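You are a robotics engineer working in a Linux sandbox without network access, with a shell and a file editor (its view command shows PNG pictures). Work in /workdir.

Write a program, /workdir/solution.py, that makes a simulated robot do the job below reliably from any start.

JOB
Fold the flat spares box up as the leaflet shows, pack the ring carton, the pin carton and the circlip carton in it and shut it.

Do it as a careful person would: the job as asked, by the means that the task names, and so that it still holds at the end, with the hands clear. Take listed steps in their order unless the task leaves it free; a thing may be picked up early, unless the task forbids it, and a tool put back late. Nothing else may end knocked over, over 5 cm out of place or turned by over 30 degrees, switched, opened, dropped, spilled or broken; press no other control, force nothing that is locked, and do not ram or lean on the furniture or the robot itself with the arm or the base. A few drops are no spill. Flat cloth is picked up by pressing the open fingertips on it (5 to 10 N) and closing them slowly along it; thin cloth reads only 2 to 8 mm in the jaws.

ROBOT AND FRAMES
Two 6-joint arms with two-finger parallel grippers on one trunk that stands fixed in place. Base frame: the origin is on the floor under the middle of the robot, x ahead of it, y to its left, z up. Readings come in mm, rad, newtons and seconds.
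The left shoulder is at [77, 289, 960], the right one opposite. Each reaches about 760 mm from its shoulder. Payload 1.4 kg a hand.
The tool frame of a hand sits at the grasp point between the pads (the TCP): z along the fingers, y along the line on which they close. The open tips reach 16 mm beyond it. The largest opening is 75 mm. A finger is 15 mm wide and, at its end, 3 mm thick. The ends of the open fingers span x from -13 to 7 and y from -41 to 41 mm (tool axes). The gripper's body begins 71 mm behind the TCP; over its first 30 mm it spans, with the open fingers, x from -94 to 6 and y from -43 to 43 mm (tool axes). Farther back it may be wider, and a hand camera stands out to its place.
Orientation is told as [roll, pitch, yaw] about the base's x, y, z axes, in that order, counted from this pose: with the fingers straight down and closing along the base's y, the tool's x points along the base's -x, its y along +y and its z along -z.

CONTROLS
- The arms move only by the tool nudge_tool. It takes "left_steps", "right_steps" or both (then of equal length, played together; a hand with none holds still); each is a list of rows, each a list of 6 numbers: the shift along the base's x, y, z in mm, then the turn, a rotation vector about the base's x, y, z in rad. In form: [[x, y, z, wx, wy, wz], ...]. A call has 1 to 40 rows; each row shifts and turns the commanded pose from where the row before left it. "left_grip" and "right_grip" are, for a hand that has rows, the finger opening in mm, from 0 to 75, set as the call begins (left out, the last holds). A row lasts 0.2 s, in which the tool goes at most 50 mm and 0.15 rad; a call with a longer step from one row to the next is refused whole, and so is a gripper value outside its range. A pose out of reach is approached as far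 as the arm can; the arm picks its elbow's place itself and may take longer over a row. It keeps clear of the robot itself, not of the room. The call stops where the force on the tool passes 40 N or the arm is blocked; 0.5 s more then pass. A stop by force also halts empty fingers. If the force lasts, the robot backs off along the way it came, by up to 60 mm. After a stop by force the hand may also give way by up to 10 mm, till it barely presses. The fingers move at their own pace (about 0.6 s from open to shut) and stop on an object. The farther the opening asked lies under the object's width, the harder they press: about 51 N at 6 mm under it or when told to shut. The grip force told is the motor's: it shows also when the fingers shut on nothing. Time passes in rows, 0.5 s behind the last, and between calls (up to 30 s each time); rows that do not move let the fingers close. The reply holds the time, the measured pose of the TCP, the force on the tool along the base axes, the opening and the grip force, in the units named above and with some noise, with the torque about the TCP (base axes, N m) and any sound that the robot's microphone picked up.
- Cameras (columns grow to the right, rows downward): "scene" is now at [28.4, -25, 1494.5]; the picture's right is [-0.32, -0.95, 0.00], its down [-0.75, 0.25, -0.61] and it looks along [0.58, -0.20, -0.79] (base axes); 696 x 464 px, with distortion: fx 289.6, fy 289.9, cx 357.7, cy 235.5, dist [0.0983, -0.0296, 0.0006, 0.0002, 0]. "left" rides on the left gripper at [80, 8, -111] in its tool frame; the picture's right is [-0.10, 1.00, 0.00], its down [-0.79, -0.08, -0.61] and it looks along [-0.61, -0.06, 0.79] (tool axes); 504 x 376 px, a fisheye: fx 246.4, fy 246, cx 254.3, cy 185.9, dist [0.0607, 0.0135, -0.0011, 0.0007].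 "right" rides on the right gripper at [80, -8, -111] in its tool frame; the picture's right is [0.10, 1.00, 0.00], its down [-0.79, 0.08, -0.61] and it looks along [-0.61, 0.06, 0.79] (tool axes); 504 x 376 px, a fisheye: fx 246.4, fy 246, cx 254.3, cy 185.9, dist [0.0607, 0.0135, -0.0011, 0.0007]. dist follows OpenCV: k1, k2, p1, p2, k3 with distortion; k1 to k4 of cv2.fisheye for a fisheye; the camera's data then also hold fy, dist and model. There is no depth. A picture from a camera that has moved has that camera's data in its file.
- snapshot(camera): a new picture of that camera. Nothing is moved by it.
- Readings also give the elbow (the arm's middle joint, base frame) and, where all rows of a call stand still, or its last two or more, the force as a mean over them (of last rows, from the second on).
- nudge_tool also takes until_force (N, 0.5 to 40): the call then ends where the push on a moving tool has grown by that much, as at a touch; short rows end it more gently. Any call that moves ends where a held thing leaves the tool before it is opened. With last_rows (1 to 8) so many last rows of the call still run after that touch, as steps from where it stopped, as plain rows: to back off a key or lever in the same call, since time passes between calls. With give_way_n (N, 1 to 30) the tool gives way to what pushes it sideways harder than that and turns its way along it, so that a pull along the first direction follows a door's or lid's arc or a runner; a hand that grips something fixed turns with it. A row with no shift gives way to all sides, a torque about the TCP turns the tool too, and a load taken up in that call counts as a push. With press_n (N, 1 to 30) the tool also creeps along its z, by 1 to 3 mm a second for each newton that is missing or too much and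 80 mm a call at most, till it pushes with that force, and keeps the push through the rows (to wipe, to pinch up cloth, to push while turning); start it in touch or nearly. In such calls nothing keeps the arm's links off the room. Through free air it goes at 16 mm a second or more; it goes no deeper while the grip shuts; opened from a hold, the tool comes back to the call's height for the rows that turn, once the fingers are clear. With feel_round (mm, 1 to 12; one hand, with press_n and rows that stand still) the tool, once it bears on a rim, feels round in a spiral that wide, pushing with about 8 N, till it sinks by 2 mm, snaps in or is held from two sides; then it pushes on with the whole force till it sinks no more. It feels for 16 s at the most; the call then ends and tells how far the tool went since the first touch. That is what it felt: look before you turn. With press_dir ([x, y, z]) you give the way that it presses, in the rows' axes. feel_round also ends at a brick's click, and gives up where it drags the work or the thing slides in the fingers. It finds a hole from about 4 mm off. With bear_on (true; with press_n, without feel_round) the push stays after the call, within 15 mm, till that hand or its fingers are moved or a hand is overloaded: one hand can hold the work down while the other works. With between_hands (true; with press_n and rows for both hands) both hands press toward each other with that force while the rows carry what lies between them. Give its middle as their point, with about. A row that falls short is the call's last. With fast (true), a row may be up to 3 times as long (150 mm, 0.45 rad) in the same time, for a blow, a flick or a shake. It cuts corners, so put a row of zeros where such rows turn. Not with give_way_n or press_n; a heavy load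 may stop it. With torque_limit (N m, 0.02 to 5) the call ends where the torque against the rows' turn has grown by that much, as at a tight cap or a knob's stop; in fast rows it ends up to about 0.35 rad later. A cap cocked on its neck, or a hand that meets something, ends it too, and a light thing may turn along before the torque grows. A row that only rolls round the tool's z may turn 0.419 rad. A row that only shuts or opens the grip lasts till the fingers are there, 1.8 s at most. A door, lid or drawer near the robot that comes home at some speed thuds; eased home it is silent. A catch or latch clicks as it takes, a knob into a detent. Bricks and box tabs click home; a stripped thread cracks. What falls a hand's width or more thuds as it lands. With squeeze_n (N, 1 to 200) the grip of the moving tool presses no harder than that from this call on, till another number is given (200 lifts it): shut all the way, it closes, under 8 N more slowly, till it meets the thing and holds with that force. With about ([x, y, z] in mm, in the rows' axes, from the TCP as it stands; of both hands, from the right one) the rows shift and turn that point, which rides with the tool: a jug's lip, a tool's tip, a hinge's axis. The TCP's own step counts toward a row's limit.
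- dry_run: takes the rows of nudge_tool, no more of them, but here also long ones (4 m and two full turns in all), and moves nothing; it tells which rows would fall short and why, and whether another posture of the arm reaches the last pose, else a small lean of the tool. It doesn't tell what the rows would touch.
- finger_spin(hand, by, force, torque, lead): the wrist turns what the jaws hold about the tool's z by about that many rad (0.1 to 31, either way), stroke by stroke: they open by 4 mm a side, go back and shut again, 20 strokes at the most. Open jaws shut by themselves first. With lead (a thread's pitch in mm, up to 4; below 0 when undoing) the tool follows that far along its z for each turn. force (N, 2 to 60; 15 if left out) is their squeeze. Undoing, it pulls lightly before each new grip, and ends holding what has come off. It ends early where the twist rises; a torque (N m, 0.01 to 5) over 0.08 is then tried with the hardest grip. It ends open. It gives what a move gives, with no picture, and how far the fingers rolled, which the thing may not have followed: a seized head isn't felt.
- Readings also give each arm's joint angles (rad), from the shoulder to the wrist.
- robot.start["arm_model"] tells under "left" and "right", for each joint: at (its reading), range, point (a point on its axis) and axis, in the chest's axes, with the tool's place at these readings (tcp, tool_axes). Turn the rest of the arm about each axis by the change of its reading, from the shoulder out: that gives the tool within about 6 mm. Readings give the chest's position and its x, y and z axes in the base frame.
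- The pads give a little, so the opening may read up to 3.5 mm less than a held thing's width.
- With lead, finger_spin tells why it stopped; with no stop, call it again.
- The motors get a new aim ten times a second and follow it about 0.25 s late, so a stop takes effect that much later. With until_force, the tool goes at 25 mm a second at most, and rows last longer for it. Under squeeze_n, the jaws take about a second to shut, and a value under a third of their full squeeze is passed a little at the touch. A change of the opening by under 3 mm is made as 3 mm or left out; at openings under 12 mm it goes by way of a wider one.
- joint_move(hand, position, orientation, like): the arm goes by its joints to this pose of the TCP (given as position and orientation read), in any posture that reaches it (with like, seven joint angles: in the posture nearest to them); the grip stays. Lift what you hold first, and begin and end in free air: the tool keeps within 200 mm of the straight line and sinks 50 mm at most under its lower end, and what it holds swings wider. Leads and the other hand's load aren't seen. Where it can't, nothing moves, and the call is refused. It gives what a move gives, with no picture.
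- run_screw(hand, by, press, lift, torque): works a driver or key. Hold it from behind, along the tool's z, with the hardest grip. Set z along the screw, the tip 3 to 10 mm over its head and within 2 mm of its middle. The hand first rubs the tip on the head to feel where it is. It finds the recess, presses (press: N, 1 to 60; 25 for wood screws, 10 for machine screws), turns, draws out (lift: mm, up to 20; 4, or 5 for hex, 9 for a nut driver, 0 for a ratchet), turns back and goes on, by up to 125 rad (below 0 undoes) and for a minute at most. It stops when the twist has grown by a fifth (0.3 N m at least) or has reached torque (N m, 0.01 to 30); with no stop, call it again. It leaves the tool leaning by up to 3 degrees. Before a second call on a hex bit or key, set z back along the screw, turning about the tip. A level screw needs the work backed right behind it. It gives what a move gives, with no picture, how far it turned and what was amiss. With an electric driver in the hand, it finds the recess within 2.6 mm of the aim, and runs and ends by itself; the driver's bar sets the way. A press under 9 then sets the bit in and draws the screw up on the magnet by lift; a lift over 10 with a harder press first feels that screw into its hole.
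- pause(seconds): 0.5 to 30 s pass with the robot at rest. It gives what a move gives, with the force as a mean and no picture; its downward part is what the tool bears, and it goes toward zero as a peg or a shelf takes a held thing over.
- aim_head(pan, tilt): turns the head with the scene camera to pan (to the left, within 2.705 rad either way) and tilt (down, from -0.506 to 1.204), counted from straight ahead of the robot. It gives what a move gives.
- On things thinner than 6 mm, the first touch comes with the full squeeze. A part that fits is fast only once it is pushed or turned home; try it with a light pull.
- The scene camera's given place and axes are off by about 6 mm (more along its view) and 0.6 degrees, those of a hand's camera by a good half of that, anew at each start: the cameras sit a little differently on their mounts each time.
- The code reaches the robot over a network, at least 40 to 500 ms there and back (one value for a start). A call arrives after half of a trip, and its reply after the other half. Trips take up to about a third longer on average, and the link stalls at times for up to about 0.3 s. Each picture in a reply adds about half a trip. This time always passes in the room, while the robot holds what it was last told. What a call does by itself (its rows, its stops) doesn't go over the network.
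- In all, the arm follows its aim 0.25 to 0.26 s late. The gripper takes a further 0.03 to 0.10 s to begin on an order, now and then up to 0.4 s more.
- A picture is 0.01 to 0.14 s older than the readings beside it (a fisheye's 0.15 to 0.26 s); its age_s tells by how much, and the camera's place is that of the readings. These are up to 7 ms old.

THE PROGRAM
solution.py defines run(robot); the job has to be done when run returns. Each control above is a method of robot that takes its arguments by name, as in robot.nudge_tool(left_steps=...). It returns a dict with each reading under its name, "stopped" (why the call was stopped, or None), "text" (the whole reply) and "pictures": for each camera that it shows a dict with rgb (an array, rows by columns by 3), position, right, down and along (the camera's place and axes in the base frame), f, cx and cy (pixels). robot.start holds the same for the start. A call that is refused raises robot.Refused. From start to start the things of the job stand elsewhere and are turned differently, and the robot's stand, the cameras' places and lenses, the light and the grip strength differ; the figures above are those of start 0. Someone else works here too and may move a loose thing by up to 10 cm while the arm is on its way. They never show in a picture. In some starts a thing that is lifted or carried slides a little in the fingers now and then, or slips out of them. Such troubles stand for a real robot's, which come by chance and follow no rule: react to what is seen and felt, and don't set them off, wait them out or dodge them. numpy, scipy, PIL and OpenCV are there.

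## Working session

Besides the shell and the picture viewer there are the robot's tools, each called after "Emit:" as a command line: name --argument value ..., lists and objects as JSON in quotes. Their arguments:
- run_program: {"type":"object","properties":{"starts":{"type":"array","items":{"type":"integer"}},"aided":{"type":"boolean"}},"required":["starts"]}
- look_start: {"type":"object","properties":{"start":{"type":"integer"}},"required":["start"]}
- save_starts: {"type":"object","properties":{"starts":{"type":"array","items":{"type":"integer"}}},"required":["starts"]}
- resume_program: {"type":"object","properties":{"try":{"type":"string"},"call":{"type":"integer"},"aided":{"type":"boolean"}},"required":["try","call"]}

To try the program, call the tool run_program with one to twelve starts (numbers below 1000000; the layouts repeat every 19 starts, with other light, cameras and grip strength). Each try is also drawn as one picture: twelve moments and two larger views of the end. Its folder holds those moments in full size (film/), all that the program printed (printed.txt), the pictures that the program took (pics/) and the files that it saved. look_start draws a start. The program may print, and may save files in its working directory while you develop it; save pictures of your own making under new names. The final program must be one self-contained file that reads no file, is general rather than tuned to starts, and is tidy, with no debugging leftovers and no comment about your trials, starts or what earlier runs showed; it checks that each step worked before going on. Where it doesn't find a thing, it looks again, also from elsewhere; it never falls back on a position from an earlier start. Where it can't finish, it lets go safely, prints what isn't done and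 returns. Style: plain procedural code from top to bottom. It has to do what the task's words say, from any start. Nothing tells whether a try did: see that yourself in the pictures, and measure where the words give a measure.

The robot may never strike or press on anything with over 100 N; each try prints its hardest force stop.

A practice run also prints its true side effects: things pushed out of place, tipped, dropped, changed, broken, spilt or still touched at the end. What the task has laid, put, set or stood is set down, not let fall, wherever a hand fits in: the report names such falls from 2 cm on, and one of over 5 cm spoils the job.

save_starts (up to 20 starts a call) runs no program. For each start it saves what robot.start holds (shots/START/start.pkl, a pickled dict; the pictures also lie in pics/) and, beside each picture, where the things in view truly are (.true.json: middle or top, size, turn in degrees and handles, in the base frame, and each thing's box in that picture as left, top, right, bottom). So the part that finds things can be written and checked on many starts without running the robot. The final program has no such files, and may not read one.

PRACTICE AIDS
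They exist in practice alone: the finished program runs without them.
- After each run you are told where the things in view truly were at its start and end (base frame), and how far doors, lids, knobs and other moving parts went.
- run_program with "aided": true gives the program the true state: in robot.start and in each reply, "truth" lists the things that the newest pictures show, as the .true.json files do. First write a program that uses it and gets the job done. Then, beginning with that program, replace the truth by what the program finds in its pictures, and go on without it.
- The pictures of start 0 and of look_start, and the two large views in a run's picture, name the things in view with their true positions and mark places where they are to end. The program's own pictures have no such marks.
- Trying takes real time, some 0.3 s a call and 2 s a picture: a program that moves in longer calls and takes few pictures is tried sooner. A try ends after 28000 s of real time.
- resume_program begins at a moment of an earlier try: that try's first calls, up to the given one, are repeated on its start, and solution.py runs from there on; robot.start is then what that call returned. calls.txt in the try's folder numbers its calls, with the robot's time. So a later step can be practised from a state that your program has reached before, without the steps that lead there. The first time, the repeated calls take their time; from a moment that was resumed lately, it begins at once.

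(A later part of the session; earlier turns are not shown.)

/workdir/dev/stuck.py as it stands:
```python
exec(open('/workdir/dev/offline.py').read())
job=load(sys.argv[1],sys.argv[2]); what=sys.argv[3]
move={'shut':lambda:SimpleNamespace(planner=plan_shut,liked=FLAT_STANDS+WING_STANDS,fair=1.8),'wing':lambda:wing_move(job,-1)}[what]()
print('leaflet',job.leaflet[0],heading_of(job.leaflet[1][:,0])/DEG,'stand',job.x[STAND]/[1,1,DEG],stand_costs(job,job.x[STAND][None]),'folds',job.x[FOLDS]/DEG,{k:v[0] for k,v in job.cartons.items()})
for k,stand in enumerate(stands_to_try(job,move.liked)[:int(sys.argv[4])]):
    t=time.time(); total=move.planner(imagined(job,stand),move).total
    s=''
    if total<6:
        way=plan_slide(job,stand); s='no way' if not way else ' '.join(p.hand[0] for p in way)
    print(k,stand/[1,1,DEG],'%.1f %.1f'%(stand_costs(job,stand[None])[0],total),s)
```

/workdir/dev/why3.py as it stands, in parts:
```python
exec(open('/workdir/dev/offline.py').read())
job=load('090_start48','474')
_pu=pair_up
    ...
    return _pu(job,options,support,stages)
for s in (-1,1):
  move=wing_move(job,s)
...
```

Emit:
run_program --starts '[48,56,38,40,42,44,49,50,53,54]' --aided true

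```text
start 48: the program ran to its end; ended at 1342 s after 711 calls; force stops 0; side effects: none; picture: runs/095_start48/film.png
truly, at the start (base frame, mm): flat spares box middle [331.0, 113.0, 741.0], turned 15.0 degrees; ring carton middle [319.0, -183.0, 749.0], turned 128.0 degrees; flat spares box inside top [331.0, 114.0, 743.0], turned 15.0 degrees; pin carton middle [199.0, -94.0, 750.0], turned -164.0 degrees; circlip carton middle [416.0, -123.0, 749.0], turned 89.0 degrees; flat spares box back wall middle [307.0, 205.0, 741.0], turned to -0.0 degrees (shut 90.0, open 0.0); flat spares box left side middle [214.0, 82.0, 741.0], turned to 0.0 degrees (shut 90.0, open 0.0); flat spares box front wall middle [355.0, 20.0, 741.0], turned to -0.0 degrees (shut 90.0, open 0.0); flat spares box wall top middle [362.0, -7.0, 741.0], turned to -0.0 degrees (shut 90.0, open 0.0); flat spares box left back ear middle [191.0, 175.0, 741.0], turned to 0.0 degrees (shut 90.0, open 0.0); flat spares box right side middle [448.0, 143.0, 741.0], turned to 0.0 degrees (shut 90.0, open 0.0); flat spares box inner wall middle [369.0, -33.0, 741.0], turned to -0.0 degrees (shut 90.0, open 0.0); flat spares box left front ear middle [239.0, -12.0, 741.0], turned to -0.0 degrees (shut 90.0, open 0.0); flat spares box right back ear middle [424.0, 235.0, 741.0], turned to 0.0 degrees (shut 90.0, open 0.0); flat spares box right front ear middle [472.0, 49.0, 741.0], turned to -0.0 degrees (shut 90.0, open 0.0); flat spares box lid middle [284.0, 293.0, 741.0], turned to -0.0 degrees (shut 90.0, open 0.0)
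truly, at the end (base frame, mm): flat spares box middle [398.0, 46.0, 741.0], turned -1.0 degrees; flat spares box inside top [398.0, 48.0, 743.0], turned -1.0 degrees; flat spares box left back ear middle [330.0, 116.0, 766.0], turned to 89.5 degrees (shut 90.0, open 0.0); flat spares box back wall middle [400.0, 119.0, 766.0], turned to 87.5 degrees (shut 90.0, open 0.0); leaflet middle [615.0, 177.0, 873.0], turned -90.0 degrees; flat spares box lid middle [399.0, 53.0, 787.0], turned to 94.7 degrees (shut 90.0, open 0.0); flat spares box left lid wing middle [306.0, 52.0, 769.0], turned to 88.4 degrees (shut 90.0, open 0.0); flat spares box left side middle [302.0, 48.0, 766.0], turned to 89.6 degrees (shut 90.0, open 0.0); flat spares box wall top middle [397.0, -22.0, 790.0], turned to 80.6 degrees (shut 90.0, open 0.0)
truly, parts that move: flat spares box back wall turns from 90 (shut) to 0 (open) degrees: -0 at the start, -0.5 to 90.6 on the way, 87.5 at the end; flat spares box left side turns from 90 (shut) to 0 (open) degrees: 0 at the start, 0 to 134.2 on the way, 89.6 at the end; flat spares box front wall turns from 90 (shut) to 0 (open) degrees: -0 at the start, -0 to 99.1 on the way, 89.5 at the end; flat spares box wall top turns from 90 (shut) to 0 (open) degrees: -0 at the start, -0 to 98.5 on the way, 80.6 at the end; flat spares box left back ear turns from 90 (shut) to 0 (open) degrees: 0 at the start, -0.2 to 157.7 on the way, 89.5 at the end; flat spares box right side turns from 90 (shut) to 0 (open) degrees: 0 at the start, 0 to 134.7 on the way, 89.6 at the end; flat spares box inner wall turns from 90 (shut) to 0 (open) degrees: -0 at the start, -1.4 to 107.2 on the way, 98.4 at the end; flat spares box left front ear turns from 90 (shut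) to 0 (open) degrees: -0 at the start, -0.2 to 133 on the way, 89.6 at the end

start 56: the program ran to its end; ended at 1321 s after 627 calls; force stops 0; side effects: none; picture: runs/095_start56/film.png
truly, at the start (base frame, mm): flat spares box middle [338.0, 138.0, 741.0], turned 24.0 degrees; ring carton middle [473.0, -67.0, 749.0], turned -132.0 degrees; flat spares box inside top [338.0, 140.0, 743.0], turned 24.0 degrees; pin carton middle [530.0, -123.0, 750.0], turned 74.0 degrees; circlip carton middle [567.0, -29.0, 749.0], turned 55.0 degrees; flat spares box back wall middle [300.0, 226.0, 741.0], turned to -0.0 degrees (shut 90.0, open 0.0); flat spares box right back ear middle [410.0, 274.0, 741.0], turned to 0.0 degrees (shut 90.0, open 0.0); flat spares box right side middle [449.0, 187.0, 741.0], turned to 0.0 degrees (shut 90.0, open 0.0); flat spares box left front ear middle [267.0, 1.0, 741.0], turned to -0.0 degrees (shut 90.0, open 0.0); flat spares box lid middle [263.0, 309.0, 741.0], turned to -0.0 degrees (shut 90.0, open 0.0); flat spares box front wall middle [377.0, 51.0, 741.0], turned to -0.0 degrees (shut 90.0, open 0.0); flat spares box left back ear middle [190.0, 177.0, 741.0], turned to 0.0 degrees (shut 90.0, open 0.0); flat spares box left side middle [228.0, 90.0, 741.0], turned to 0.0 degrees (shut 90.0, open 0.0); flat spares box inner wall middle [399.0, 1.0, 741.0], turned to -0.0 degrees (shut 90.0, open 0.0); flat spares box right lid wing middle [363.0, 356.0, 741.0], turned to 0.0 degrees (shut 90.0, open 0.0); flat spares box wall top middle [388.0, 26.0, 741.0], turned to -0.0 degrees (shut 90.0, open 0.0)
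truly, at the end (base frame, mm): flat spares box inside top [432.0, 60.0, 743.0], turned 3.0 degrees; leaflet middle [539.0, 434.0, 873.0], turned -46.0 degrees; flat spares box left back ear middle [359.0, 123.0, 766.0], turned to 89.7 degrees (shut 90.0, open 0.0); flat spares box back wall middle [428.0, 131.0, 766.0], turned to 87.5 degrees (shut 90.0, open 0.0); flat spares box lid middle [432.0, 65.0, 786.0], turned to 95.3 degrees (shut 90.0, open 0.0); flat spares box left lid wing middle [339.0, 58.0, 768.0], turned to 88.1 degrees (shut 90.0, open 0.0); flat spares box left side middle [336.0, 53.0, 766.0], turned to 89.7 degrees (shut 90.0, open 0.0)
truly, parts that move: flat spares box back wall turns from 90 (shut) to 0 (open) degrees: -0 at the start, -0.5 to 90.6 on the way, 87.5 at the end; flat spares box right back ear turns from 90 (shut) to 0 (open) degrees: 0 at the start, -0.8 to 154.9 on the way, 89.7 at the end; flat spares box right side turns from 90 (shut) to 0 (open) degrees: 0 at the start, 0 to 134.6 on the way, 88.8 at the end; flat spares box left front ear turns from 90 (shut) to 0 (open) degrees: -0 at the start, -0.1 to 139.2 on the way, 89.6 at the end; flat spares box lid turns from 90 (shut) to 0 (open) degrees: -0 at the start, -0 to 95.3 on the way, 95.3 at the end; flat spares box front wall turns from 90 (shut) to 0 (open) degrees: -0 at the start, -0.1 to 97.1 on the way, 89.5 at the end; flat spares box left back ear turns from 90 (shut) to 0 (open) degrees: 0 at the start, 0 to 153.6 on the way, 89.7 at the end; flat spares box left side turns from 90 (shut) to 0 (open) degrees: 0 at the start, 0 to 133.2 on the way, 89.7 at the end

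start 38: the program ran to its end; ended at 1574 s after 720 calls; force stops 0; side effects: none; picture: runs/095_start38/film.png
truly, at the start (base frame, mm): flat spares box middle [484.0, 100.0, 741.0], turned -9.0 degrees; ring carton middle [482.0, -226.0, 749.0], turned -63.0 degrees; flat spares box inside top [484.0, 102.0, 743.0], turned -9.0 degrees; pin carton middle [589.0, -179.0, 750.0], turned -159.0 degrees; circlip carton middle [415.0, -128.0, 749.0], turned 177.0 degrees; flat spares box left side middle [365.0, 118.0, 741.0], turned to 0.0 degrees (shut 90.0, open 0.0); flat spares box left front ear middle [350.0, 22.0, 741.0], turned to -0.0 degrees (shut 90.0, open 0.0); flat spares box left back ear middle [379.0, 212.0, 741.0], turned to 0.0 degrees (shut 90.0, open 0.0); flat spares box front wall middle [470.0, 6.0, 741.0], turned to -0.0 degrees (shut 90.0, open 0.0); flat spares box back wall middle [498.0, 195.0, 741.0], turned to -0.0 degrees (shut 90.0, open 0.0); flat spares box left lid wing middle [403.0, 304.0, 741.0], turned to 0.0 degrees (shut 90.0, open 0.0); flat spares box wall top middle [466.0, -21.0, 741.0], turned to -0.0 degrees (shut 90.0, open 0.0); flat spares box inner wall middle [462.0, -48.0, 741.0], turned to -0.0 degrees (shut 90.0, open 0.0); flat spares box lid middle [511.0, 285.0, 741.0], turned to -0.0 degrees (shut 90.0, open 0.0); flat spares box right side middle [603.0, 82.0, 741.0], turned to 0.0 degrees (shut 90.0, open 0.0); flat spares box right front ear middle [589.0, -14.0, 741.0], turned to -0.0 degrees (shut 90.0, open 0.0)
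truly, at the end (base frame, mm): flat spares box inside top [443.0, 55.0, 743.0], turned -1.0 degrees; flat spares box left back ear middle [375.0, 123.0, 766.0], turned to 89.7 degrees (shut 90.0, open 0.0); flat spares box back wall middle [444.0, 126.0, 766.0], turned to 87.5 degrees (shut 90.0, open 0.0); flat spares box left lid wing middle [351.0, 60.0, 768.0], turned to 88.6 degrees (shut 90.0, open 0.0); flat spares box left side middle [347.0, 55.0, 766.0], turned to 89.7 degrees (shut 90.0, open 0.0); flat spares box lid middle [443.0, 60.0, 787.0], turned to 94.9 degrees (shut 90.0, open 0.0)
truly, parts that move: flat spares box left side turns from 90 (shut) to 0 (open) degrees: 0 at the start, 0 to 137.8 on the way, 89.7 at the end; flat spares box left front ear turns from 90 (shut) to 0 (open) degrees: -0 at the start, -6.7 to 128.3 on the way, 89.6 at the end; flat spares box left back ear turns from 90 (shut) to 0 (open) degrees: 0 at the start, -6.7 to 153.2 on the way, 89.7 at the end; flat spares box front wall turns from 90 (shut) to 0 (open) degrees: -0 at the start, -0.1 to 96.8 on the way, 89.5 at the end; flat spares box back wall turns from 90 (shut) to 0 (open) degrees: -0 at the start, -0.7 to 90.6 on the way, 87.5 at the end; flat spares box left lid wing turns from 90 (shut) to 0 (open) degrees: 0 at the start, 0 to 153.8 on the way, 88.6 at the end; flat spares box wall top turns from 90 (shut) to 0 (open) degrees: -0 at the start, -0 to 93.6 on the way, 82.4 at the end; flat spares box inner wall turns from 90 (shut) to 0 (open) degrees: -0 at the start, -1.3 to 107.7 on the way, 96.7 at the end

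start 40: the program ran to its end; ended at 1231 s after 630 calls; force stops 0; side effects: none; picture: runs/095_start40/film.png
truly, at the start (base frame, mm): flat spares box middle [437.0, 122.0, 741.0], turned 14.0 degrees; ring carton middle [409.0, -154.0, 749.0], turned -121.0 degrees; flat spares box inside top [437.0, 124.0, 743.0], turned 14.0 degrees; pin carton middle [487.0, -105.0, 750.0], turned 123.0 degrees; circlip carton middle [289.0, -77.0, 749.0], turned 168.0 degrees; flat spares box left side middle [320.0, 92.0, 741.0], turned to 0.0 degrees (shut 90.0, open 0.0); flat spares box left back ear middle [297.0, 184.0, 741.0], turned to 0.0 degrees (shut 90.0, open 0.0); flat spares box left front ear middle [344.0, -2.0, 741.0], turned to -0.0 degrees (shut 90.0, open 0.0); flat spares box back wall middle [413.0, 215.0, 741.0], turned to -0.0 degrees (shut 90.0, open 0.0); flat spares box left lid wing middle [283.0, 278.0, 741.0], turned to 0.0 degrees (shut 90.0, open 0.0); flat spares box front wall middle [461.0, 29.0, 741.0], turned to -0.0 degrees (shut 90.0, open 0.0); flat spares box wall top middle [468.0, 3.0, 741.0], turned to -0.0 degrees (shut 90.0, open 0.0); flat spares box lid middle [391.0, 302.0, 741.0], turned to -0.0 degrees (shut 90.0, open 0.0); flat spares box inner wall middle [474.0, -23.0, 741.0], turned to -0.0 degrees (shut 90.0, open 0.0); flat spares box right side middle [554.0, 152.0, 741.0], turned to 0.0 degrees (shut 90.0, open 0.0); flat spares box right back ear middle [530.0, 244.0, 741.0], turned to 0.0 degrees (shut 90.0, open 0.0)
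truly, at the end (base frame, mm): flat spares box inside top [421.0, 54.0, 743.0], turned 1.0 degrees; flat spares box left back ear middle [351.0, 120.0, 766.0], turned to 89.5 degrees (shut 90.0, open 0.0); flat spares box back wall middle [420.0, 125.0, 766.0], turned to 87.5 degrees (shut 90.0, open 0.0); flat spares box left lid wing middle [329.0, 56.0, 768.0], turned to 87.8 degrees (shut 90.0, open 0.0); flat spares box lid middle [421.0, 60.0, 786.0], turned to 95.3 degrees (shut 90.0, open 0.0); flat spares box left side middle [325.0, 51.0, 766.0], turned to 89.7 degrees (shut 90.0, open 0.0)
truly, parts that move: flat spares box left side turns from 90 (shut) to 0 (open) degrees: 0 at the start, 0 to 134.8 on the way, 89.7 at the end; flat spares box left back ear turns from 90 (shut) to 0 (open) degrees: 0 at the start, -1.3 to 156.3 on the way, 89.5 at the end; flat spares box left front ear turns from 90 (shut) to 0 (open) degrees: -0 at the start, -1.3 to 133.4 on the way, 89.6 at the end; flat spares box back wall turns from 90 (shut) to 0 (open) degrees: -0 at the start, -0.5 to 90.6 on the way, 87.5 at the end; flat spares box left lid wing turns from 90 (shut) to 0 (open) degrees: 0 at the start, 0 to 151.5 on the way, 87.8 at the end; flat spares box front wall turns from 90 (shut) to 0 (open) degrees: -0 at the start, -0.7 to 101 on the way, 89.4 at the end; flat spares box wall top turns from 90 (shut) to 0 (open) degrees: -0 at the start, -0.2 to 98.9 on the way, 90.4 at the end; flat spares box lid turns from 90 (shut) to 0 (open) degrees: -0 at the start, -0 to 95.3 on the way, 95.3 at the end

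start 42: the program ran to its end; ended at 1059 s after 479 calls; force stops 0; side effects: none; picture: runs/095_start42/film.png
truly, at the start (base frame, mm): flat spares box middle [372.0, 136.0, 741.0], turned 2.0 degrees; ring carton middle [448.0, -132.0, 749.0], turned 167.0 degrees; flat spares box inside top [372.0, 137.0, 743.0], turned 2.0 degrees; pin carton middle [535.0, -189.0, 750.0], turned -83.0 degrees; circlip carton middle [525.0, -75.0, 749.0], turned -74.0 degrees; flat spares box left side middle [251.0, 132.0, 741.0], turned to 0.0 degrees (shut 90.0, open 0.0); flat spares box left front ear middle [255.0, 34.0, 741.0], turned to -0.0 degrees (shut 90.0, open 0.0); flat spares box front wall middle [375.0, 40.0, 741.0], turned to -0.0 degrees (shut 90.0, open 0.0); flat spares box left back ear middle [248.0, 227.0, 741.0], turned to 0.0 degrees (shut 90.0, open 0.0); flat spares box back wall middle [369.0, 231.0, 741.0], turned to -0.0 degrees (shut 90.0, open 0.0); flat spares box wall top middle [376.0, 13.0, 741.0], turned to -0.0 degrees (shut 90.0, open 0.0); flat spares box inner wall middle [377.0, -14.0, 741.0], turned to -0.0 degrees (shut 90.0, open 0.0); flat spares box right side middle [492.0, 140.0, 741.0], turned to 0.0 degrees (shut 90.0, open 0.0); flat spares box left lid wing middle [255.0, 321.0, 741.0], turned to 0.0 degrees (shut 90.0, open 0.0); flat spares box lid middle [365.0, 322.0, 741.0], turned to -0.0 degrees (shut 90.0, open 0.0); flat spares box right front ear middle [496.0, 42.0, 741.0], turned to -0.0 degrees (shut 90.0, open 0.0)
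truly, at the end (base frame, mm): flat spares box middle [494.0, 52.0, 741.0], turned 23.0 degrees; ring carton middle [448.0, -132.0, 749.0], turned 167.0 degrees; flat spares box inside top [493.0, 54.0, 743.0], turned 23.0 degrees; pin carton middle [535.0, -189.0, 750.0], turned -83.0 degrees; circlip carton middle [525.0, -75.0, 749.0], turned -74.0 degrees; flat spares box lid flap middle [413.0, 240.0, 891.0], turned to -1.3 degrees (shut 90.0, open 0.0); flat spares box left lid wing middle [333.0, 148.0, 826.0], turned to 0.0 degrees (shut 90.0, open 0.0); flat spares box lid middle [435.0, 190.0, 824.0], turned to 11.4 degrees (shut 90.0, open 0.0); flat spares box right lid wing middle [535.0, 235.0, 826.0], turned to 0.4 degrees (shut 90.0, open 0.0); flat spares box back wall middle [458.0, 135.0, 757.0], turned to 39.7 degrees (shut 90.0, open 0.0); flat spares box left back ear middle [403.0, 86.0, 766.0], turned to 91.5 degrees (shut 90.0, open 0.0); flat spares box right back ear middle [531.0, 143.0, 766.0], turned to 89.5 degrees (shut 90.0, open 0.0)
truly, parts that move: flat spares box left side turns from 90 (shut) to 0 (open) degrees: 0 at the start, 0 to 134.6 on the way, 88.7 at the end; flat spares box left front ear turns from 90 (shut) to 0 (open) degrees: -0 at the start, -0.8 to 129.8 on the way, 89.6 at the end; flat spares box front wall turns from 90 (shut) to 0 (open) degrees: -0 at the start, -0.1 to 97.9 on the way, 89.5 at the end; flat spares box left back ear turns from 90 (shut) to 0 (open) degrees: 0 at the start, -0.8 to 156.3 on the way, 91.5 at the end; flat spares box back wall turns from 90 (shut) to 0 (open) degrees: -0 at the start, -0.6 to 90.6 on the way, 39.7 at the end; flat spares box wall top turns from 90 (shut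) to 0 (open) degrees: -0 at the start, -0 to 96 on the way, 79.9 at the end; flat spares box inner wall turns from 90 (shut) to 0 (open) degrees: -0 at the start, -1.4 to 110.1 on the way, 99.1 at the end; flat spares box right side turns from 90 (shut) to 0 (open) degrees: 0 at the start, 0 to 133.8 on the way, 88.7 at the end

start 44: the program ran to its end; ended at 1325 s after 630 calls; force stops 0; side effects: none; picture: runs/095_start44/film.png
truly, at the start (base frame, mm): flat spares box middle [428.0, 57.0, 741.0], turned -3.0 degrees; ring carton middle [625.0, -139.0, 749.0], turned -59.0 degrees; flat spares box inside top [428.0, 59.0, 743.0], turned -3.0 degrees; pin carton middle [462.0, -198.0, 750.0], turned 113.0 degrees; circlip carton middle [343.0, -167.0, 749.0], turned 13.0 degrees; flat spares box left side middle [308.0, 63.0, 741.0], turned to 0.0 degrees (shut 90.0, open 0.0); flat spares box left front ear middle [303.0, -34.0, 741.0], turned to -0.0 degrees (shut 90.0, open 0.0); flat spares box left back ear middle [312.0, 158.0, 741.0], turned to 0.0 degrees (shut 90.0, open 0.0); flat spares box inner wall middle [421.0, -93.0, 741.0], turned to -0.0 degrees (shut 90.0, open 0.0); flat spares box wall top middle [422.0, -66.0, 741.0], turned to -0.0 degrees (shut 90.0, open 0.0); flat spares box front wall middle [423.0, -38.0, 741.0], turned to -0.0 degrees (shut 90.0, open 0.0); flat spares box back wall middle [433.0, 153.0, 741.0], turned to -0.0 degrees (shut 90.0, open 0.0); flat spares box left lid wing middle [327.0, 252.0, 741.0], turned to 0.0 degrees (shut 90.0, open 0.0); flat spares box lid middle [437.0, 243.0, 741.0], turned to -0.0 degrees (shut 90.0, open 0.0); flat spares box right front ear middle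 [544.0, -46.0, 741.0], turned to -0.0 degrees (shut 90.0, open 0.0); flat spares box right side middle [549.0, 51.0, 741.0], turned to 0.0 degrees (shut 90.0, open 0.0)
truly, at the end (base frame, mm): flat spares box inside top [430.0, 60.0, 743.0], turned 2.0 degrees; flat spares box left back ear middle [358.0, 125.0, 766.0], turned to 89.7 degrees (shut 90.0, open 0.0); flat spares box back wall middle [428.0, 131.0, 766.0], turned to 87.6 degrees (shut 90.0, open 0.0); flat spares box left lid wing middle [337.0, 61.0, 768.0], turned to 87.9 degrees (shut 90.0, open 0.0); flat spares box lid middle [430.0, 66.0, 786.0], turned to 95.3 degrees (shut 90.0, open 0.0); flat spares box left side middle [333.0, 56.0, 766.0], turned to 89.7 degrees (shut 90.0, open 0.0)
truly, parts that move: flat spares box left side turns from 90 (shut) to 0 (open) degrees: 0 at the start, 0 to 134.3 on the way, 89.7 at the end; flat spares box left front ear turns from 90 (shut) to 0 (open) degrees: -0 at the start, -0.3 to 128.1 on the way, 89.6 at the end; flat spares box left back ear turns from 90 (shut) to 0 (open) degrees: 0 at the start, -0.3 to 155.5 on the way, 89.7 at the end; flat spares box inner wall turns from 90 (shut) to 0 (open) degrees: -0 at the start, -1.2 to 109.3 on the way, 97.6 at the end; flat spares box wall top turns from 90 (shut) to 0 (open) degrees: -0 at the start, -0 to 98.1 on the way, 81.5 at the end; flat spares box front wall turns from 90 (shut) to 0 (open) degrees: -0 at the start, -0 to 98.4 on the way, 89.5 at the end; flat spares box back wall turns from 90 (shut) to 0 (open) degrees: -0 at the start, -0.2 to 90.6 on the way, 87.6 at the end; flat spares box left lid wing turns from 90 (shut) to 0 (open) degrees: 0 at the start, 0 to 152.2 on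 the way, 87.9 at the end

start 49: the program ran to its end; ended at 1349 s after 630 calls; force stops 0; side effects: none; picture: runs/095_start49/film.png
truly, at the start (base frame, mm): flat spares box middle [378.0, 106.0, 741.0], turned 20.0 degrees; ring carton middle [284.0, -132.0, 749.0], turned 124.0 degrees; flat spares box inside top [377.0, 107.0, 743.0], turned 20.0 degrees; pin carton middle [454.0, -94.0, 750.0], turned -67.0 degrees; circlip carton middle [444.0, -179.0, 749.0], turned 69.0 degrees; flat spares box left side middle [264.0, 65.0, 741.0], turned to 0.0 degrees (shut 90.0, open 0.0); flat spares box back wall middle [346.0, 196.0, 741.0], turned to -0.0 degrees (shut 90.0, open 0.0); flat spares box left back ear middle [232.0, 155.0, 741.0], turned to 0.0 degrees (shut 90.0, open 0.0); flat spares box front wall middle [410.0, 15.0, 741.0], turned to -0.0 degrees (shut 90.0, open 0.0); flat spares box left front ear middle [297.0, -27.0, 741.0], turned to -0.0 degrees (shut 90.0, open 0.0); flat spares box wall top middle [419.0, -10.0, 741.0], turned to -0.0 degrees (shut 90.0, open 0.0); flat spares box inner wall middle [428.0, -36.0, 741.0], turned to -0.0 degrees (shut 90.0, open 0.0); flat spares box right side middle [491.0, 146.0, 741.0], turned to 0.0 degrees (shut 90.0, open 0.0); flat spares box lid middle [315.0, 281.0, 741.0], turned to -0.0 degrees (shut 90.0, open 0.0); flat spares box left lid wing middle [210.0, 247.0, 741.0], turned to 0.0 degrees (shut 90.0, open 0.0); flat spares box right back ear middle [459.0, 236.0, 741.0], turned to 0.0 degrees (shut 90.0, open 0.0)
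truly, at the end (base frame, mm): flat spares box middle [432.0, 52.0, 741.0], turned -1.0 degrees; flat spares box inside top [432.0, 53.0, 743.0], turned -1.0 degrees; flat spares box left back ear middle [363.0, 121.0, 766.0], turned to 89.6 degrees (shut 90.0, open 0.0); flat spares box back wall middle [433.0, 124.0, 766.0], turned to 87.5 degrees (shut 90.0, open 0.0); flat spares box left lid wing middle [340.0, 57.0, 770.0], turned to 88.5 degrees (shut 90.0, open 0.0); flat spares box lid middle [432.0, 59.0, 788.0], turned to 94.0 degrees (shut 90.0, open 0.0); flat spares box left side middle [335.0, 53.0, 766.0], turned to 89.6 degrees (shut 90.0, open 0.0); leaflet middle [667.0, 214.0, 873.0], turned -90.0 degrees
truly, parts that move: flat spares box left side turns from 90 (shut) to 0 (open) degrees: 0 at the start, 0 to 134.4 on the way, 89.6 at the end; flat spares box back wall turns from 90 (shut) to 0 (open) degrees: -0 at the start, -0.1 to 90.6 on the way, 87.5 at the end; flat spares box left back ear turns from 90 (shut) to 0 (open) degrees: 0 at the start, -0.6 to 155.1 on the way, 89.6 at the end; flat spares box front wall turns from 90 (shut) to 0 (open) degrees: -0 at the start, -0 to 97.1 on the way, 89.4 at the end; flat spares box left front ear turns from 90 (shut) to 0 (open) degrees: -0 at the start, -0.6 to 129.7 on the way, 89.6 at the end; flat spares box wall top turns from 90 (shut) to 0 (open) degrees: -0 at the start, -0 to 97.8 on the way, 89.5 at the end; flat spares box inner wall turns from 90 (shut) to 0 (open) degrees: -0 at the start, -1.2 to 108.4 on the way, 89.6 at the end; flat spares box right side turns from 90 (shut) to 0 (open) degrees: 0 at the start, 0 to 133.9 on the way, 89.6 at the end

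start 50: the program ran to its end; ended at 1386 s after 700 calls; force stops 0; side effects: none; picture: runs/095_start50/film.png
truly, at the start (base frame, mm): flat spares box middle [449.0, 51.0, 741.0], turned -15.0 degrees; ring carton middle [368.0, -212.0, 749.0], turned -168.0 degrees; flat spares box inside top [449.0, 53.0, 743.0], turned -15.0 degrees; pin carton middle [533.0, -213.0, 750.0], turned 163.0 degrees; circlip carton middle [604.0, -146.0, 749.0], turned 81.0 degrees; flat spares box left side middle [333.0, 83.0, 741.0], turned to 0.0 degrees (shut 90.0, open 0.0); flat spares box inner wall middle [409.0, -94.0, 741.0], turned to 0.0 degrees (shut 90.0, open 0.0); flat spares box left front ear middle [307.0, -11.0, 741.0], turned to -0.0 degrees (shut 90.0, open 0.0); flat spares box wall top middle [416.0, -68.0, 741.0], turned to -0.0 degrees (shut 90.0, open 0.0); flat spares box left back ear middle [358.0, 175.0, 741.0], turned to 0.0 degrees (shut 90.0, open 0.0); flat spares box front wall middle [423.0, -41.0, 741.0], turned to -0.0 degrees (shut 90.0, open 0.0); flat spares box back wall middle [474.0, 143.0, 741.0], turned to -0.0 degrees (shut 90.0, open 0.0); flat spares box right front ear middle [539.0, -75.0, 741.0], turned to -0.0 degrees (shut 90.0, open 0.0); flat spares box left lid wing middle [393.0, 263.0, 741.0], turned to 0.0 degrees (shut 90.0, open 0.0); flat spares box lid middle [499.0, 231.0, 741.0], turned to 0.0 degrees (shut 90.0, open 0.0); flat spares box right side middle [565.0, 19.0, 741.0], turned to 0.0 degrees (shut 90.0, open 0.0)
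truly, at the end (base frame, mm): flat spares box inside top [430.0, 47.0, 743.0], turned 0.0 degrees; flat spares box left back ear middle [360.0, 113.0, 766.0], turned to 89.4 degrees (shut 90.0, open 0.0); flat spares box back wall middle [429.0, 118.0, 766.0], turned to 87.4 degrees (shut 90.0, open 0.0); flat spares box left lid wing middle [337.0, 49.0, 769.0], turned to 87.8 degrees (shut 90.0, open 0.0); flat spares box lid middle [430.0, 52.0, 787.0], turned to 94.3 degrees (shut 90.0, open 0.0); flat spares box left side middle [333.0, 44.0, 766.0], turned to 89.7 degrees (shut 90.0, open 0.0)
truly, parts that move: flat spares box left side turns from 90 (shut) to 0 (open) degrees: 0 at the start, 0 to 134.1 on the way, 89.7 at the end; flat spares box inner wall turns from 90 (shut) to 0 (open) degrees: 0 at the start, 0 to 109.5 on the way, 89.1 at the end; flat spares box left front ear turns from 90 (shut) to 0 (open) degrees: -0 at the start, -0 to 126.8 on the way, 89.6 at the end; flat spares box wall top turns from 90 (shut) to 0 (open) degrees: -0 at the start, -0 to 98.2 on the way, 90 at the end; flat spares box left back ear turns from 90 (shut) to 0 (open) degrees: 0 at the start, 0 to 151 on the way, 89.4 at the end; flat spares box front wall turns from 90 (shut) to 0 (open) degrees: -0 at the start, -5.5 to 97.9 on the way, 89.4 at the end; flat spares box back wall turns from 90 (shut) to 0 (open) degrees: -0 at the start, -0.4 to 90.6 on the way, 87.4 at the end; flat spares box right front ear turns from 90 (shut) to 0 (open) degrees: -0 at the start, -0.5 to 140.9 on the way, 89.6 at the end

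start 53: the program ran to its end; ended at 1445 s after 712 calls; force stops 0; side effects: none; picture: runs/095_start53/film.png
truly, at the start (base frame, mm): flat spares box middle [355.0, 105.0, 741.0], turned 15.0 degrees; ring carton middle [355.0, -171.0, 749.0], turned -72.0 degrees; flat spares box inside top [355.0, 107.0, 743.0], turned 15.0 degrees; pin carton middle [435.0, -197.0, 750.0], turned 33.0 degrees; circlip carton middle [459.0, -111.0, 749.0], turned -172.0 degrees; flat spares box left side middle [239.0, 74.0, 741.0], turned to 0.0 degrees (shut 90.0, open 0.0); flat spares box front wall middle [380.0, 13.0, 741.0], turned to -0.0 degrees (shut 90.0, open 0.0); flat spares box back wall middle [331.0, 198.0, 741.0], turned to -0.0 degrees (shut 90.0, open 0.0); flat spares box wall top middle [387.0, -14.0, 741.0], turned to -0.0 degrees (shut 90.0, open 0.0); flat spares box left front ear middle [264.0, -20.0, 741.0], turned to -0.0 degrees (shut 90.0, open 0.0); flat spares box left back ear middle [214.0, 166.0, 741.0], turned to 0.0 degrees (shut 90.0, open 0.0); flat spares box inner wall middle [394.0, -40.0, 741.0], turned to -0.0 degrees (shut 90.0, open 0.0); flat spares box right side middle [472.0, 136.0, 741.0], turned to 0.0 degrees (shut 90.0, open 0.0); flat spares box right front ear middle [497.0, 42.0, 741.0], turned to -0.0 degrees (shut 90.0, open 0.0); flat spares box right back ear middle [447.0, 228.0, 741.0], turned to 0.0 degrees (shut 90.0, open 0.0); flat spares box lid middle [307.0, 285.0, 741.0], turned to -0.0 degrees (shut 90.0, open 0.0)
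truly, at the end (base frame, mm): flat spares box middle [409.0, 56.0, 741.0], turned -1.0 degrees; flat spares box inside top [409.0, 57.0, 743.0], turned -1.0 degrees; flat spares box left back ear middle [340.0, 125.0, 766.0], turned to 89.5 degrees (shut 90.0, open 0.0); flat spares box back wall middle [410.0, 128.0, 766.0], turned to 87.5 degrees (shut 90.0, open 0.0); leaflet middle [630.0, 273.0, 873.0], turned -90.0 degrees; flat spares box lid middle [409.0, 63.0, 787.0], turned to 94.9 degrees (shut 90.0, open 0.0); flat spares box left lid wing middle [317.0, 62.0, 768.0], turned to 88.7 degrees (shut 90.0, open 0.0); flat spares box left side middle [312.0, 57.0, 766.0], turned to 89.7 degrees (shut 90.0, open 0.0)
truly, parts that move: flat spares box left side turns from 90 (shut) to 0 (open) degrees: 0 at the start, 0 to 133.9 on the way, 89.7 at the end; flat spares box front wall turns from 90 (shut) to 0 (open) degrees: -0 at the start, -0 to 99 on the way, 89.4 at the end; flat spares box back wall turns from 90 (shut) to 0 (open) degrees: -0 at the start, -0.2 to 90.5 on the way, 87.5 at the end; flat spares box wall top turns from 90 (shut) to 0 (open) degrees: -0 at the start, -0 to 96.6 on the way, 86.7 at the end; flat spares box left front ear turns from 90 (shut) to 0 (open) degrees: -0 at the start, -0 to 130.9 on the way, 89.6 at the end; flat spares box left back ear turns from 90 (shut) to 0 (open) degrees: 0 at the start, 0 to 153.8 on the way, 89.5 at the end; flat spares box inner wall turns from 90 (shut) to 0 (open) degrees: -0 at the start, -1.3 to 109.4 on the way, 92.4 at the end; flat spares box right side turns from 90 (shut) to 0 (open) degrees: 0 at the start, 0 to 130.6 on the way, 89.7 at the end

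start 54: the program ran to its end; ended at 1293 s after 636 calls; force stops 0; side effects: none; picture: runs/095_start54/film.png
truly, at the start (base frame, mm): flat spares box middle [359.0, 159.0, 741.0], turned 22.0 degrees; ring carton middle [342.0, -188.0, 749.0], turned 72.0 degrees; flat spares box inside top [358.0, 160.0, 743.0], turned 22.0 degrees; pin carton middle [454.0, -85.0, 750.0], turned 115.0 degrees; circlip carton middle [235.0, -62.0, 749.0], turned 9.0 degrees; flat spares box left front ear middle [282.0, 24.0, 741.0], turned to -0.0 degrees (shut 90.0, open 0.0); flat spares box inner wall middle [414.0, 19.0, 741.0], turned to -0.0 degrees (shut 90.0, open 0.0); flat spares box left side middle [246.0, 114.0, 741.0], turned to 0.0 degrees (shut 90.0, open 0.0); flat spares box back wall middle [323.0, 248.0, 741.0], turned to -0.0 degrees (shut 90.0, open 0.0); flat spares box left back ear middle [212.0, 203.0, 741.0], turned to 0.0 degrees (shut 90.0, open 0.0); flat spares box wall top middle [404.0, 44.0, 741.0], turned to -0.0 degrees (shut 90.0, open 0.0); flat spares box front wall middle [394.0, 70.0, 741.0], turned to -0.0 degrees (shut 90.0, open 0.0); flat spares box lid middle [290.0, 332.0, 741.0], turned to -0.0 degrees (shut 90.0, open 0.0); flat spares box left lid wing middle [187.0, 294.0, 741.0], turned to 0.0 degrees (shut 90.0, open 0.0); flat spares box right side middle [471.0, 203.0, 741.0], turned to 0.0 degrees (shut 90.0, open 0.0); flat spares box right back ear middle [436.0, 292.0, 741.0], turned to 0.0 degrees (shut 90.0, open 0.0)
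truly, at the end (base frame, mm): flat spares box inside top [427.0, 50.0, 743.0], turned 1.0 degrees; flat spares box left back ear middle [357.0, 116.0, 766.0], turned to 89.6 degrees (shut 90.0, open 0.0); flat spares box back wall middle [426.0, 121.0, 766.0], turned to 87.5 degrees (shut 90.0, open 0.0); flat spares box left lid wing middle [334.0, 53.0, 768.0], turned to 88.2 degrees (shut 90.0, open 0.0); flat spares box lid middle [427.0, 55.0, 786.0], turned to 95.3 degrees (shut 90.0, open 0.0); flat spares box left side middle [330.0, 47.0, 766.0], turned to 89.7 degrees (shut 90.0, open 0.0); leaflet middle [671.0, 233.0, 873.0], turned -90.0 degrees
truly, parts that move: flat spares box left front ear turns from 90 (shut) to 0 (open) degrees: -0 at the start, -0.7 to 126.5 on the way, 89.6 at the end; flat spares box inner wall turns from 90 (shut) to 0 (open) degrees: -0 at the start, -0 to 106.4 on the way, 98.1 at the end; flat spares box left side turns from 90 (shut) to 0 (open) degrees: 0 at the start, 0 to 134.5 on the way, 89.7 at the end; flat spares box back wall turns from 90 (shut) to 0 (open) degrees: -0 at the start, -0.6 to 90.6 on the way, 87.5 at the end; flat spares box left back ear turns from 90 (shut) to 0 (open) degrees: 0 at the start, -0.7 to 156.5 on the way, 89.6 at the end; flat spares box wall top turns from 90 (shut) to 0 (open) degrees: -0 at the start, -0 to 98.5 on the way, 81 at the end; flat spares box front wall turns from 90 (shut) to 0 (open) degrees: -0 at the start, -0 to 97.1 on the way, 89.5 at the end; flat spares box lid turns from 90 (shut) to 0 (open) degrees: -0 at the start, -0 to 95.3 on the way, 95.3 at the end
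```

```bash
cd /workdir && ./p "" 130 '!!|--- (end|fail)|Error|stopped|thud'
```

```text
== 095_start38
--- end at call 720, clock 1573
== 095_start40
 268 !! the box did not follow the hand  s+ 92 TILT 2
--- end at call 630, clock 1230
== 095_start42
 457 !! the hands cannot get at the box 
 463 !! the hands cannot get at the box 
 467 !! the hands cannot get at the box 
 471 !! the hands cannot get at the box 
 475 !! the hands cannot get at the box 
 479 !! a wing of the lid does not stay folded in 
--- fail at call 479, clock 1058
== 095_start44
--- end at call 630, clock 1324
== 095_start48
 200 !! the box does not look as it should 
   [594] stopped in row 1 (right hand): the held thing left the tool; the commanded pose is now the measured one
 594 !! a carton is not in the jaws 
--- end at call 711, clock 1342
== 095_start49
 486 !! the box does not look as it should  flp 56
--- end at call 630, clock 1348
== 095_start50
 170 !! the box does not look as it should  s+ 77 fe+ 10 fr 0
 273 !! the box does not look as it should  be+ 100
 425 !! the left hand cannot reach where it is needed 
--- end at call 700, clock 1386
== 095_start53
 353 !! the right hand cannot reach where it is needed  s- 88 fe- 90 s+ 88 fe+ 90 fr 90 rim 70 in 109
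 385 !! the right hand cannot reach where it is needed  s- 88 s+ 88 fe+ 90 rim 73 in 106
--- end at call 712, clock 1444
== 095_start54
 416 !! the box does not look as it should  bk 43 lid 11 flp -1
--- end at call 636, clock 1293
== 095_start56
--- end at call 627, clock 1320
```

```bash
cd /workdir && grep -v '^$' runs/095_start42/out.txt | sed -n '/--- raise_back/,$p' | cut -c1-170; ls runs/095_start42 | grep ckpt | tr '\n' ' '; python3 dev/stuck.py 095_start42 fold_wings wing 14
```

```text
--- raise_back at call 390, clock 838
 390 >> lift flap: l 0.0/0.5 at [  0. 292.] z [  0. -10. -99.] hold [  0. -20.] [ 13.  15. -98.] var 0.0 1s
 396 l 90/90 box 383 92 y0 (+7 -7 -1)
       pushed 100% 6.6 N  bk 6 lid 45 flp 3
 408 l 129/158 71/71 143/144 box 383 92 y0 (+6 -7 -1) bk -0 lid 15
 408 >> grip lid: l 0.4/1.9 at [-40 234] z [ 26. -59. -76.] hold [-32.  20.] [  0.  41. -91.] var 0.0 1s
 413 l 174/202 box 384 93 y0 (+4 -7 -1)
 424 l 62/106 80/85 111/133 box 384 93 y0 (+4 -8 -1) bk 44/37 lid 12/20 flp -1
--- fold_wings at call 424, clock 905
 424 >> slide l at [-50. -68.  24.] from [388.  85.  -1.] to [470. 105.  37.]
 428 l 129/135 box 383 93 y0 (+6 -8 -1) bk 44/37 lid 12/19
 436 l 120/128 box 459 116 y38 (+7 -7 -1) bk 41/37
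 436 >> slide r at [-50. -68.  24.] from [466. 109.  37.] to [500. 105.  45.]
 439 r 124/134 box 459 116 y38 (+6 -7 -0)
 447 r 112/127 box 493 112 y46 (+8 -8 -1)
 447 >> slide r at [-50. -68.  24.] from [501. 104.  45.] to [500.  45.  23.]
 449 r 119/134 box 493 112 y46 (+10 -9 -1)
 457 r 121/134 box 494 52 y23 (+7 -9 -0)
 457 !! the hands cannot get at the box 
 463 A 278/285 box 494 52 y23 (+4 -9 -0)
 463 !! the hands cannot get at the box 
 467 A 269/279 box 494 52 y23 (+4 -9 -0)
 467 !! the hands cannot get at the box 
 471 A 267/276 box 494 52 y23 (+5 -9 -0)
 471 !! the hands cannot get at the box 
 475 A 264/273 box 494 52 y23 (+5 -9 -0)
 475 !! the hands cannot get at the box 
 479 A 264/271 box 494 52 y23 (+5 -9 -0)
 479 !! a wing of the lid does not stay folded in 
Traceback (most recent call last):
  File "solution.py", line 3178, in run
  File "solution.py", line 2668, in fold_wings
<run_path>.Failed: a wing of the lid does not stay folded in
--- fail at call 479, clock 1058
ckpt_103.pkl ckpt_128.pkl ckpt_141.pkl ckpt_159.pkl ckpt_177.pkl ckpt_195.pkl ckpt_223.pkl ckpt_242.pkl ckpt_259.pkl ckpt_272.pkl ckpt_285.pkl ckpt_29.pkl ckpt_302.pkl ckpt_324.pkl ckpt_360.pkl ckpt_375.pkl ckpt_390.pkl ckpt_408.pkl ckpt_42.pkl ckpt_424.pkl ckpt_463.pkl ckpt_467.pkl ckpt_471.pkl ckpt_475.pkl ckpt_55.pkl ckpt_68.pkl ckpt_87.pkl ckpt_fail.pkl ckpt_fold_ears.pkl ckpt_fold_wings.pkl ckpt_lock_front.pkl ckpt_raise_back.pkl ckpt_raise_front.pkl ckpt_raise_sides.pkl ckpt_square_back_ears.pkl ckpt_survey.pkl leaflet [641.7 163.4 738.7] 0.3222910444940019 stand [388.4  84.9  -0.9] [0.] folds [ 87.5  89.9  90.8  86.9  89.8  90.3  91.1  78.2 100.9  36.8  19.8   0.5  -0.    0. ] {'ring': array([ 452. , -140. ,  747.7]), 'pin': array([ 540. , -198. ,  748.7]), 'circlip': array([531. ,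 -82. , 747.7])}
0 [440. 105.  45.] 0.0 14.0 
1 [440.  45.  30.] 0.0 14.0 
2 [410.   45.   37.5] 0.0 14.0 
3 [410.   45.   22.5] 0.0 14.0 
4 [440.  45.  45.] 0.0 14.0 
5 [440. 105.  30.] 0.0 14.0 
6 [425.  150.   37.5] 0.0 14.0 
7 [440.  45.  15.] 0.0 14.0 
8 [425.  150.   52.5] 0.0 14.0 
9 [470.  105.   37.5] 0.0 2.6 l
10 [470.   45.   37.5] 0.0 3.4 r
11 [440. 105.  60.] 0.0 14.0 
12 [455. 165.  45.] 0.0 14.0 
13 [470.  105.   52.5] 0.0 4.0 l
```

View /workdir/runs/095_start42/film.png

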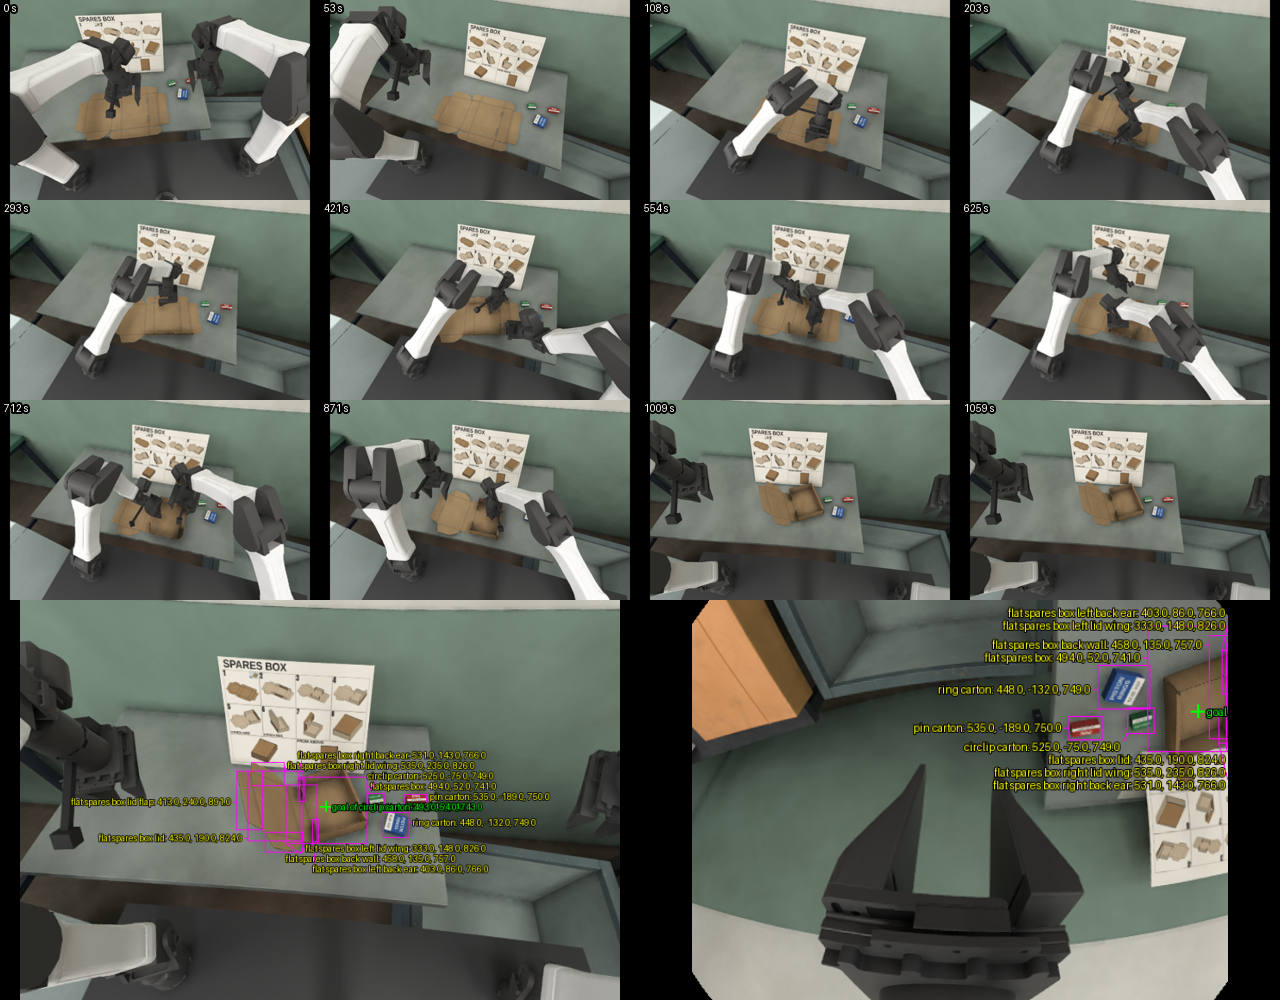

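```bash
cd /workdir && sed -i "s/job=load('090_start48','474')/job=load(sys.argv[1],sys.argv[2])/; s/for s in (-1,1):/for s in (-1,):/; s/for st in \[(356.*\]:/for st in eval(sys.argv[3]):/" dev/why3.py && python3 dev/why3.py 095_start42 fold_wings "[(440,45,30),(440,105,45),(470,105,37),(470,45,37),(500,45,23),(500,105,45),(440,45,45),(470,0,30)]"; python3 dev/why3.py 095_start42 463 "[(440,45,30),(470,105,37),(470,45,37),(498,43,23),(500,105,45),(400,0,150)]";  python3 dev/stuck.py 095_start42 463 wing 80 | grep -v 14.0; grep -h "grip wing" runs/09[05]*/out.txt | cut -c1-110 | awk '{print $4,$5,$6}' | sort | tr '\n' ';'
```

```text
-1 (440, 45, 30) stand 0.0 total 14.0  hold r0.4 room [23. 20. 21. 25.] step 1 joint 2 gap -24 1 42 shelf -24
-1 (440, 105, 45) stand 0.0 total 14.0  hold r0.4 room [21. 26. 33. 40.] step 9 joint 3 gap -24 1 42 shelf -24
-1 (470, 105, 37) stand 0.0 total 2.6 l2.1 hold r0.5 room [19. 18. 17. 21.] step 1 joint 2 gap -24 1 42 shelf -24
-1 (470, 45, 37) stand 0.0 total 3.3 l2.9 hold r0.4 room [32. 33. 37. 35.] step 1 joint 2 gap -18 1 42 shelf -18
-1 (500, 45, 23) stand 0.2 total 2.4 l1.9 hold r0.4 room [-30.  -6.  11.  17.] step 1 joint 2 gap -2 0 42 shelf -2
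-1 (500, 105, 45) stand 0.3 total 1.4 l0.9 hold r0.5 room [32. 33. 37. 35.] step 1 joint 2 gap -11 1 42 shelf -11
-1 (440, 45, 45) stand 0.0 total 14.0  hold r0.4 room [38. 46. 56. 37.] step 1 joint 2 gap -19 1 38 shelf -19
-1 (470, 0, 30) stand 4.0 total 2.0 l1.6 hold r0.4 room [32. 37. 38. 32.] step 1 joint 2 gap -18 1 42 shelf -18
-1 (440, 45, 30) stand 0.0 total 14.0  hold r0.4 room [6. 2. 2. 8.] step 1 joint 2 gap -24 1 42 shelf -24
-1 (470, 105, 37) stand 0.0 total 14.0  hold r0.5 room [ 5. -0. -1.  4.] step 0 joint 5 gap -10 1 42 shelf -10
-1 (470, 45, 37) stand 0.0 total 14.0  hold r0.4 room [14. 14. 19. 27.] step 1 joint 2 gap -24 1 42 shelf -24
-1 (498, 43, 23) stand 0.1 total 14.0  hold r0.4 room [-46. -21.   4.  -3.] step 0 joint 5 gap -4 0 42 shelf -4
-1 (500, 105, 45) stand 0.3 total 14.0  hold r0.5 room [14. 14. 19. 27.] step 1 joint 2 gap -22 0 42 shelf -22
-1 (400, 0, 150) stand 14.0 total 0.7 r0.3 hold r0.4 room [ -732.  -859.  -972. -1071.] step 0 joint 3 gap 38 1 68 shelf 38
leaflet [641.7 163.4 738.7] 0.3222910444940019 stand [498.4  43.   22.6] [0.1] folds [ 87.8  90.5  91.5  87.2  90.2  88.   91.2  78.9 100.9  40.    9.6  -0.1  -3.5   0. ] {'ring': array([ 452. , -140. ,  747.7]), 'pin': array([ 540. , -198. ,  748.7]), 'circlip': array([531. , -82. , 747.7])}
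67 [ 425.  -120.   127.5] 0.8 0.7 no way
79 [ 425.  -135.   142.5] 0.8 1.3 no way
wing+: l 0.1/0.1;wing+: l 0.2/0.2;wing+: l 0.2/0.2;wing+: l 0.2/0.2;wing+: l 0.2/0.2;wing+: l 0.2/0.2;wing+: l 0.2/0.2;wing+: l 0.3/0.3;wing+: l 0.3/0.3;wing+: l 0.3/0.3;wing+: l 0.3/0.3;wing+: l 0.4/0.4;wing+: l 0.4/0.4;wing+: l 0.6/0.6;wing+: l 0.6/0.6;wing+: l 1.2/1.2;wing+: l 1.4/1.4;wing-: l 0.1/0.5;wing-: l 0.5/0.9;wing-: l 0.6/1.0;wing-: l 0.6/1.0;wing-: l 0.6/1.1;wing-: l 0.6/1.6;wing-: l 0.7/1.1;wing-: l 0.8/1.2;wing-: l 1.2/1.6;wing-: l 1.2/1.6;wing-: l 1.3/1.7;wing-: l 1.4/1.9;wing-: l 1.5/1.9;wing-: l 1.5/2.0;wing-: l 1.6/2.0;wing-: l 4.1/4.5;wing-: l 5.3/5.9;
```

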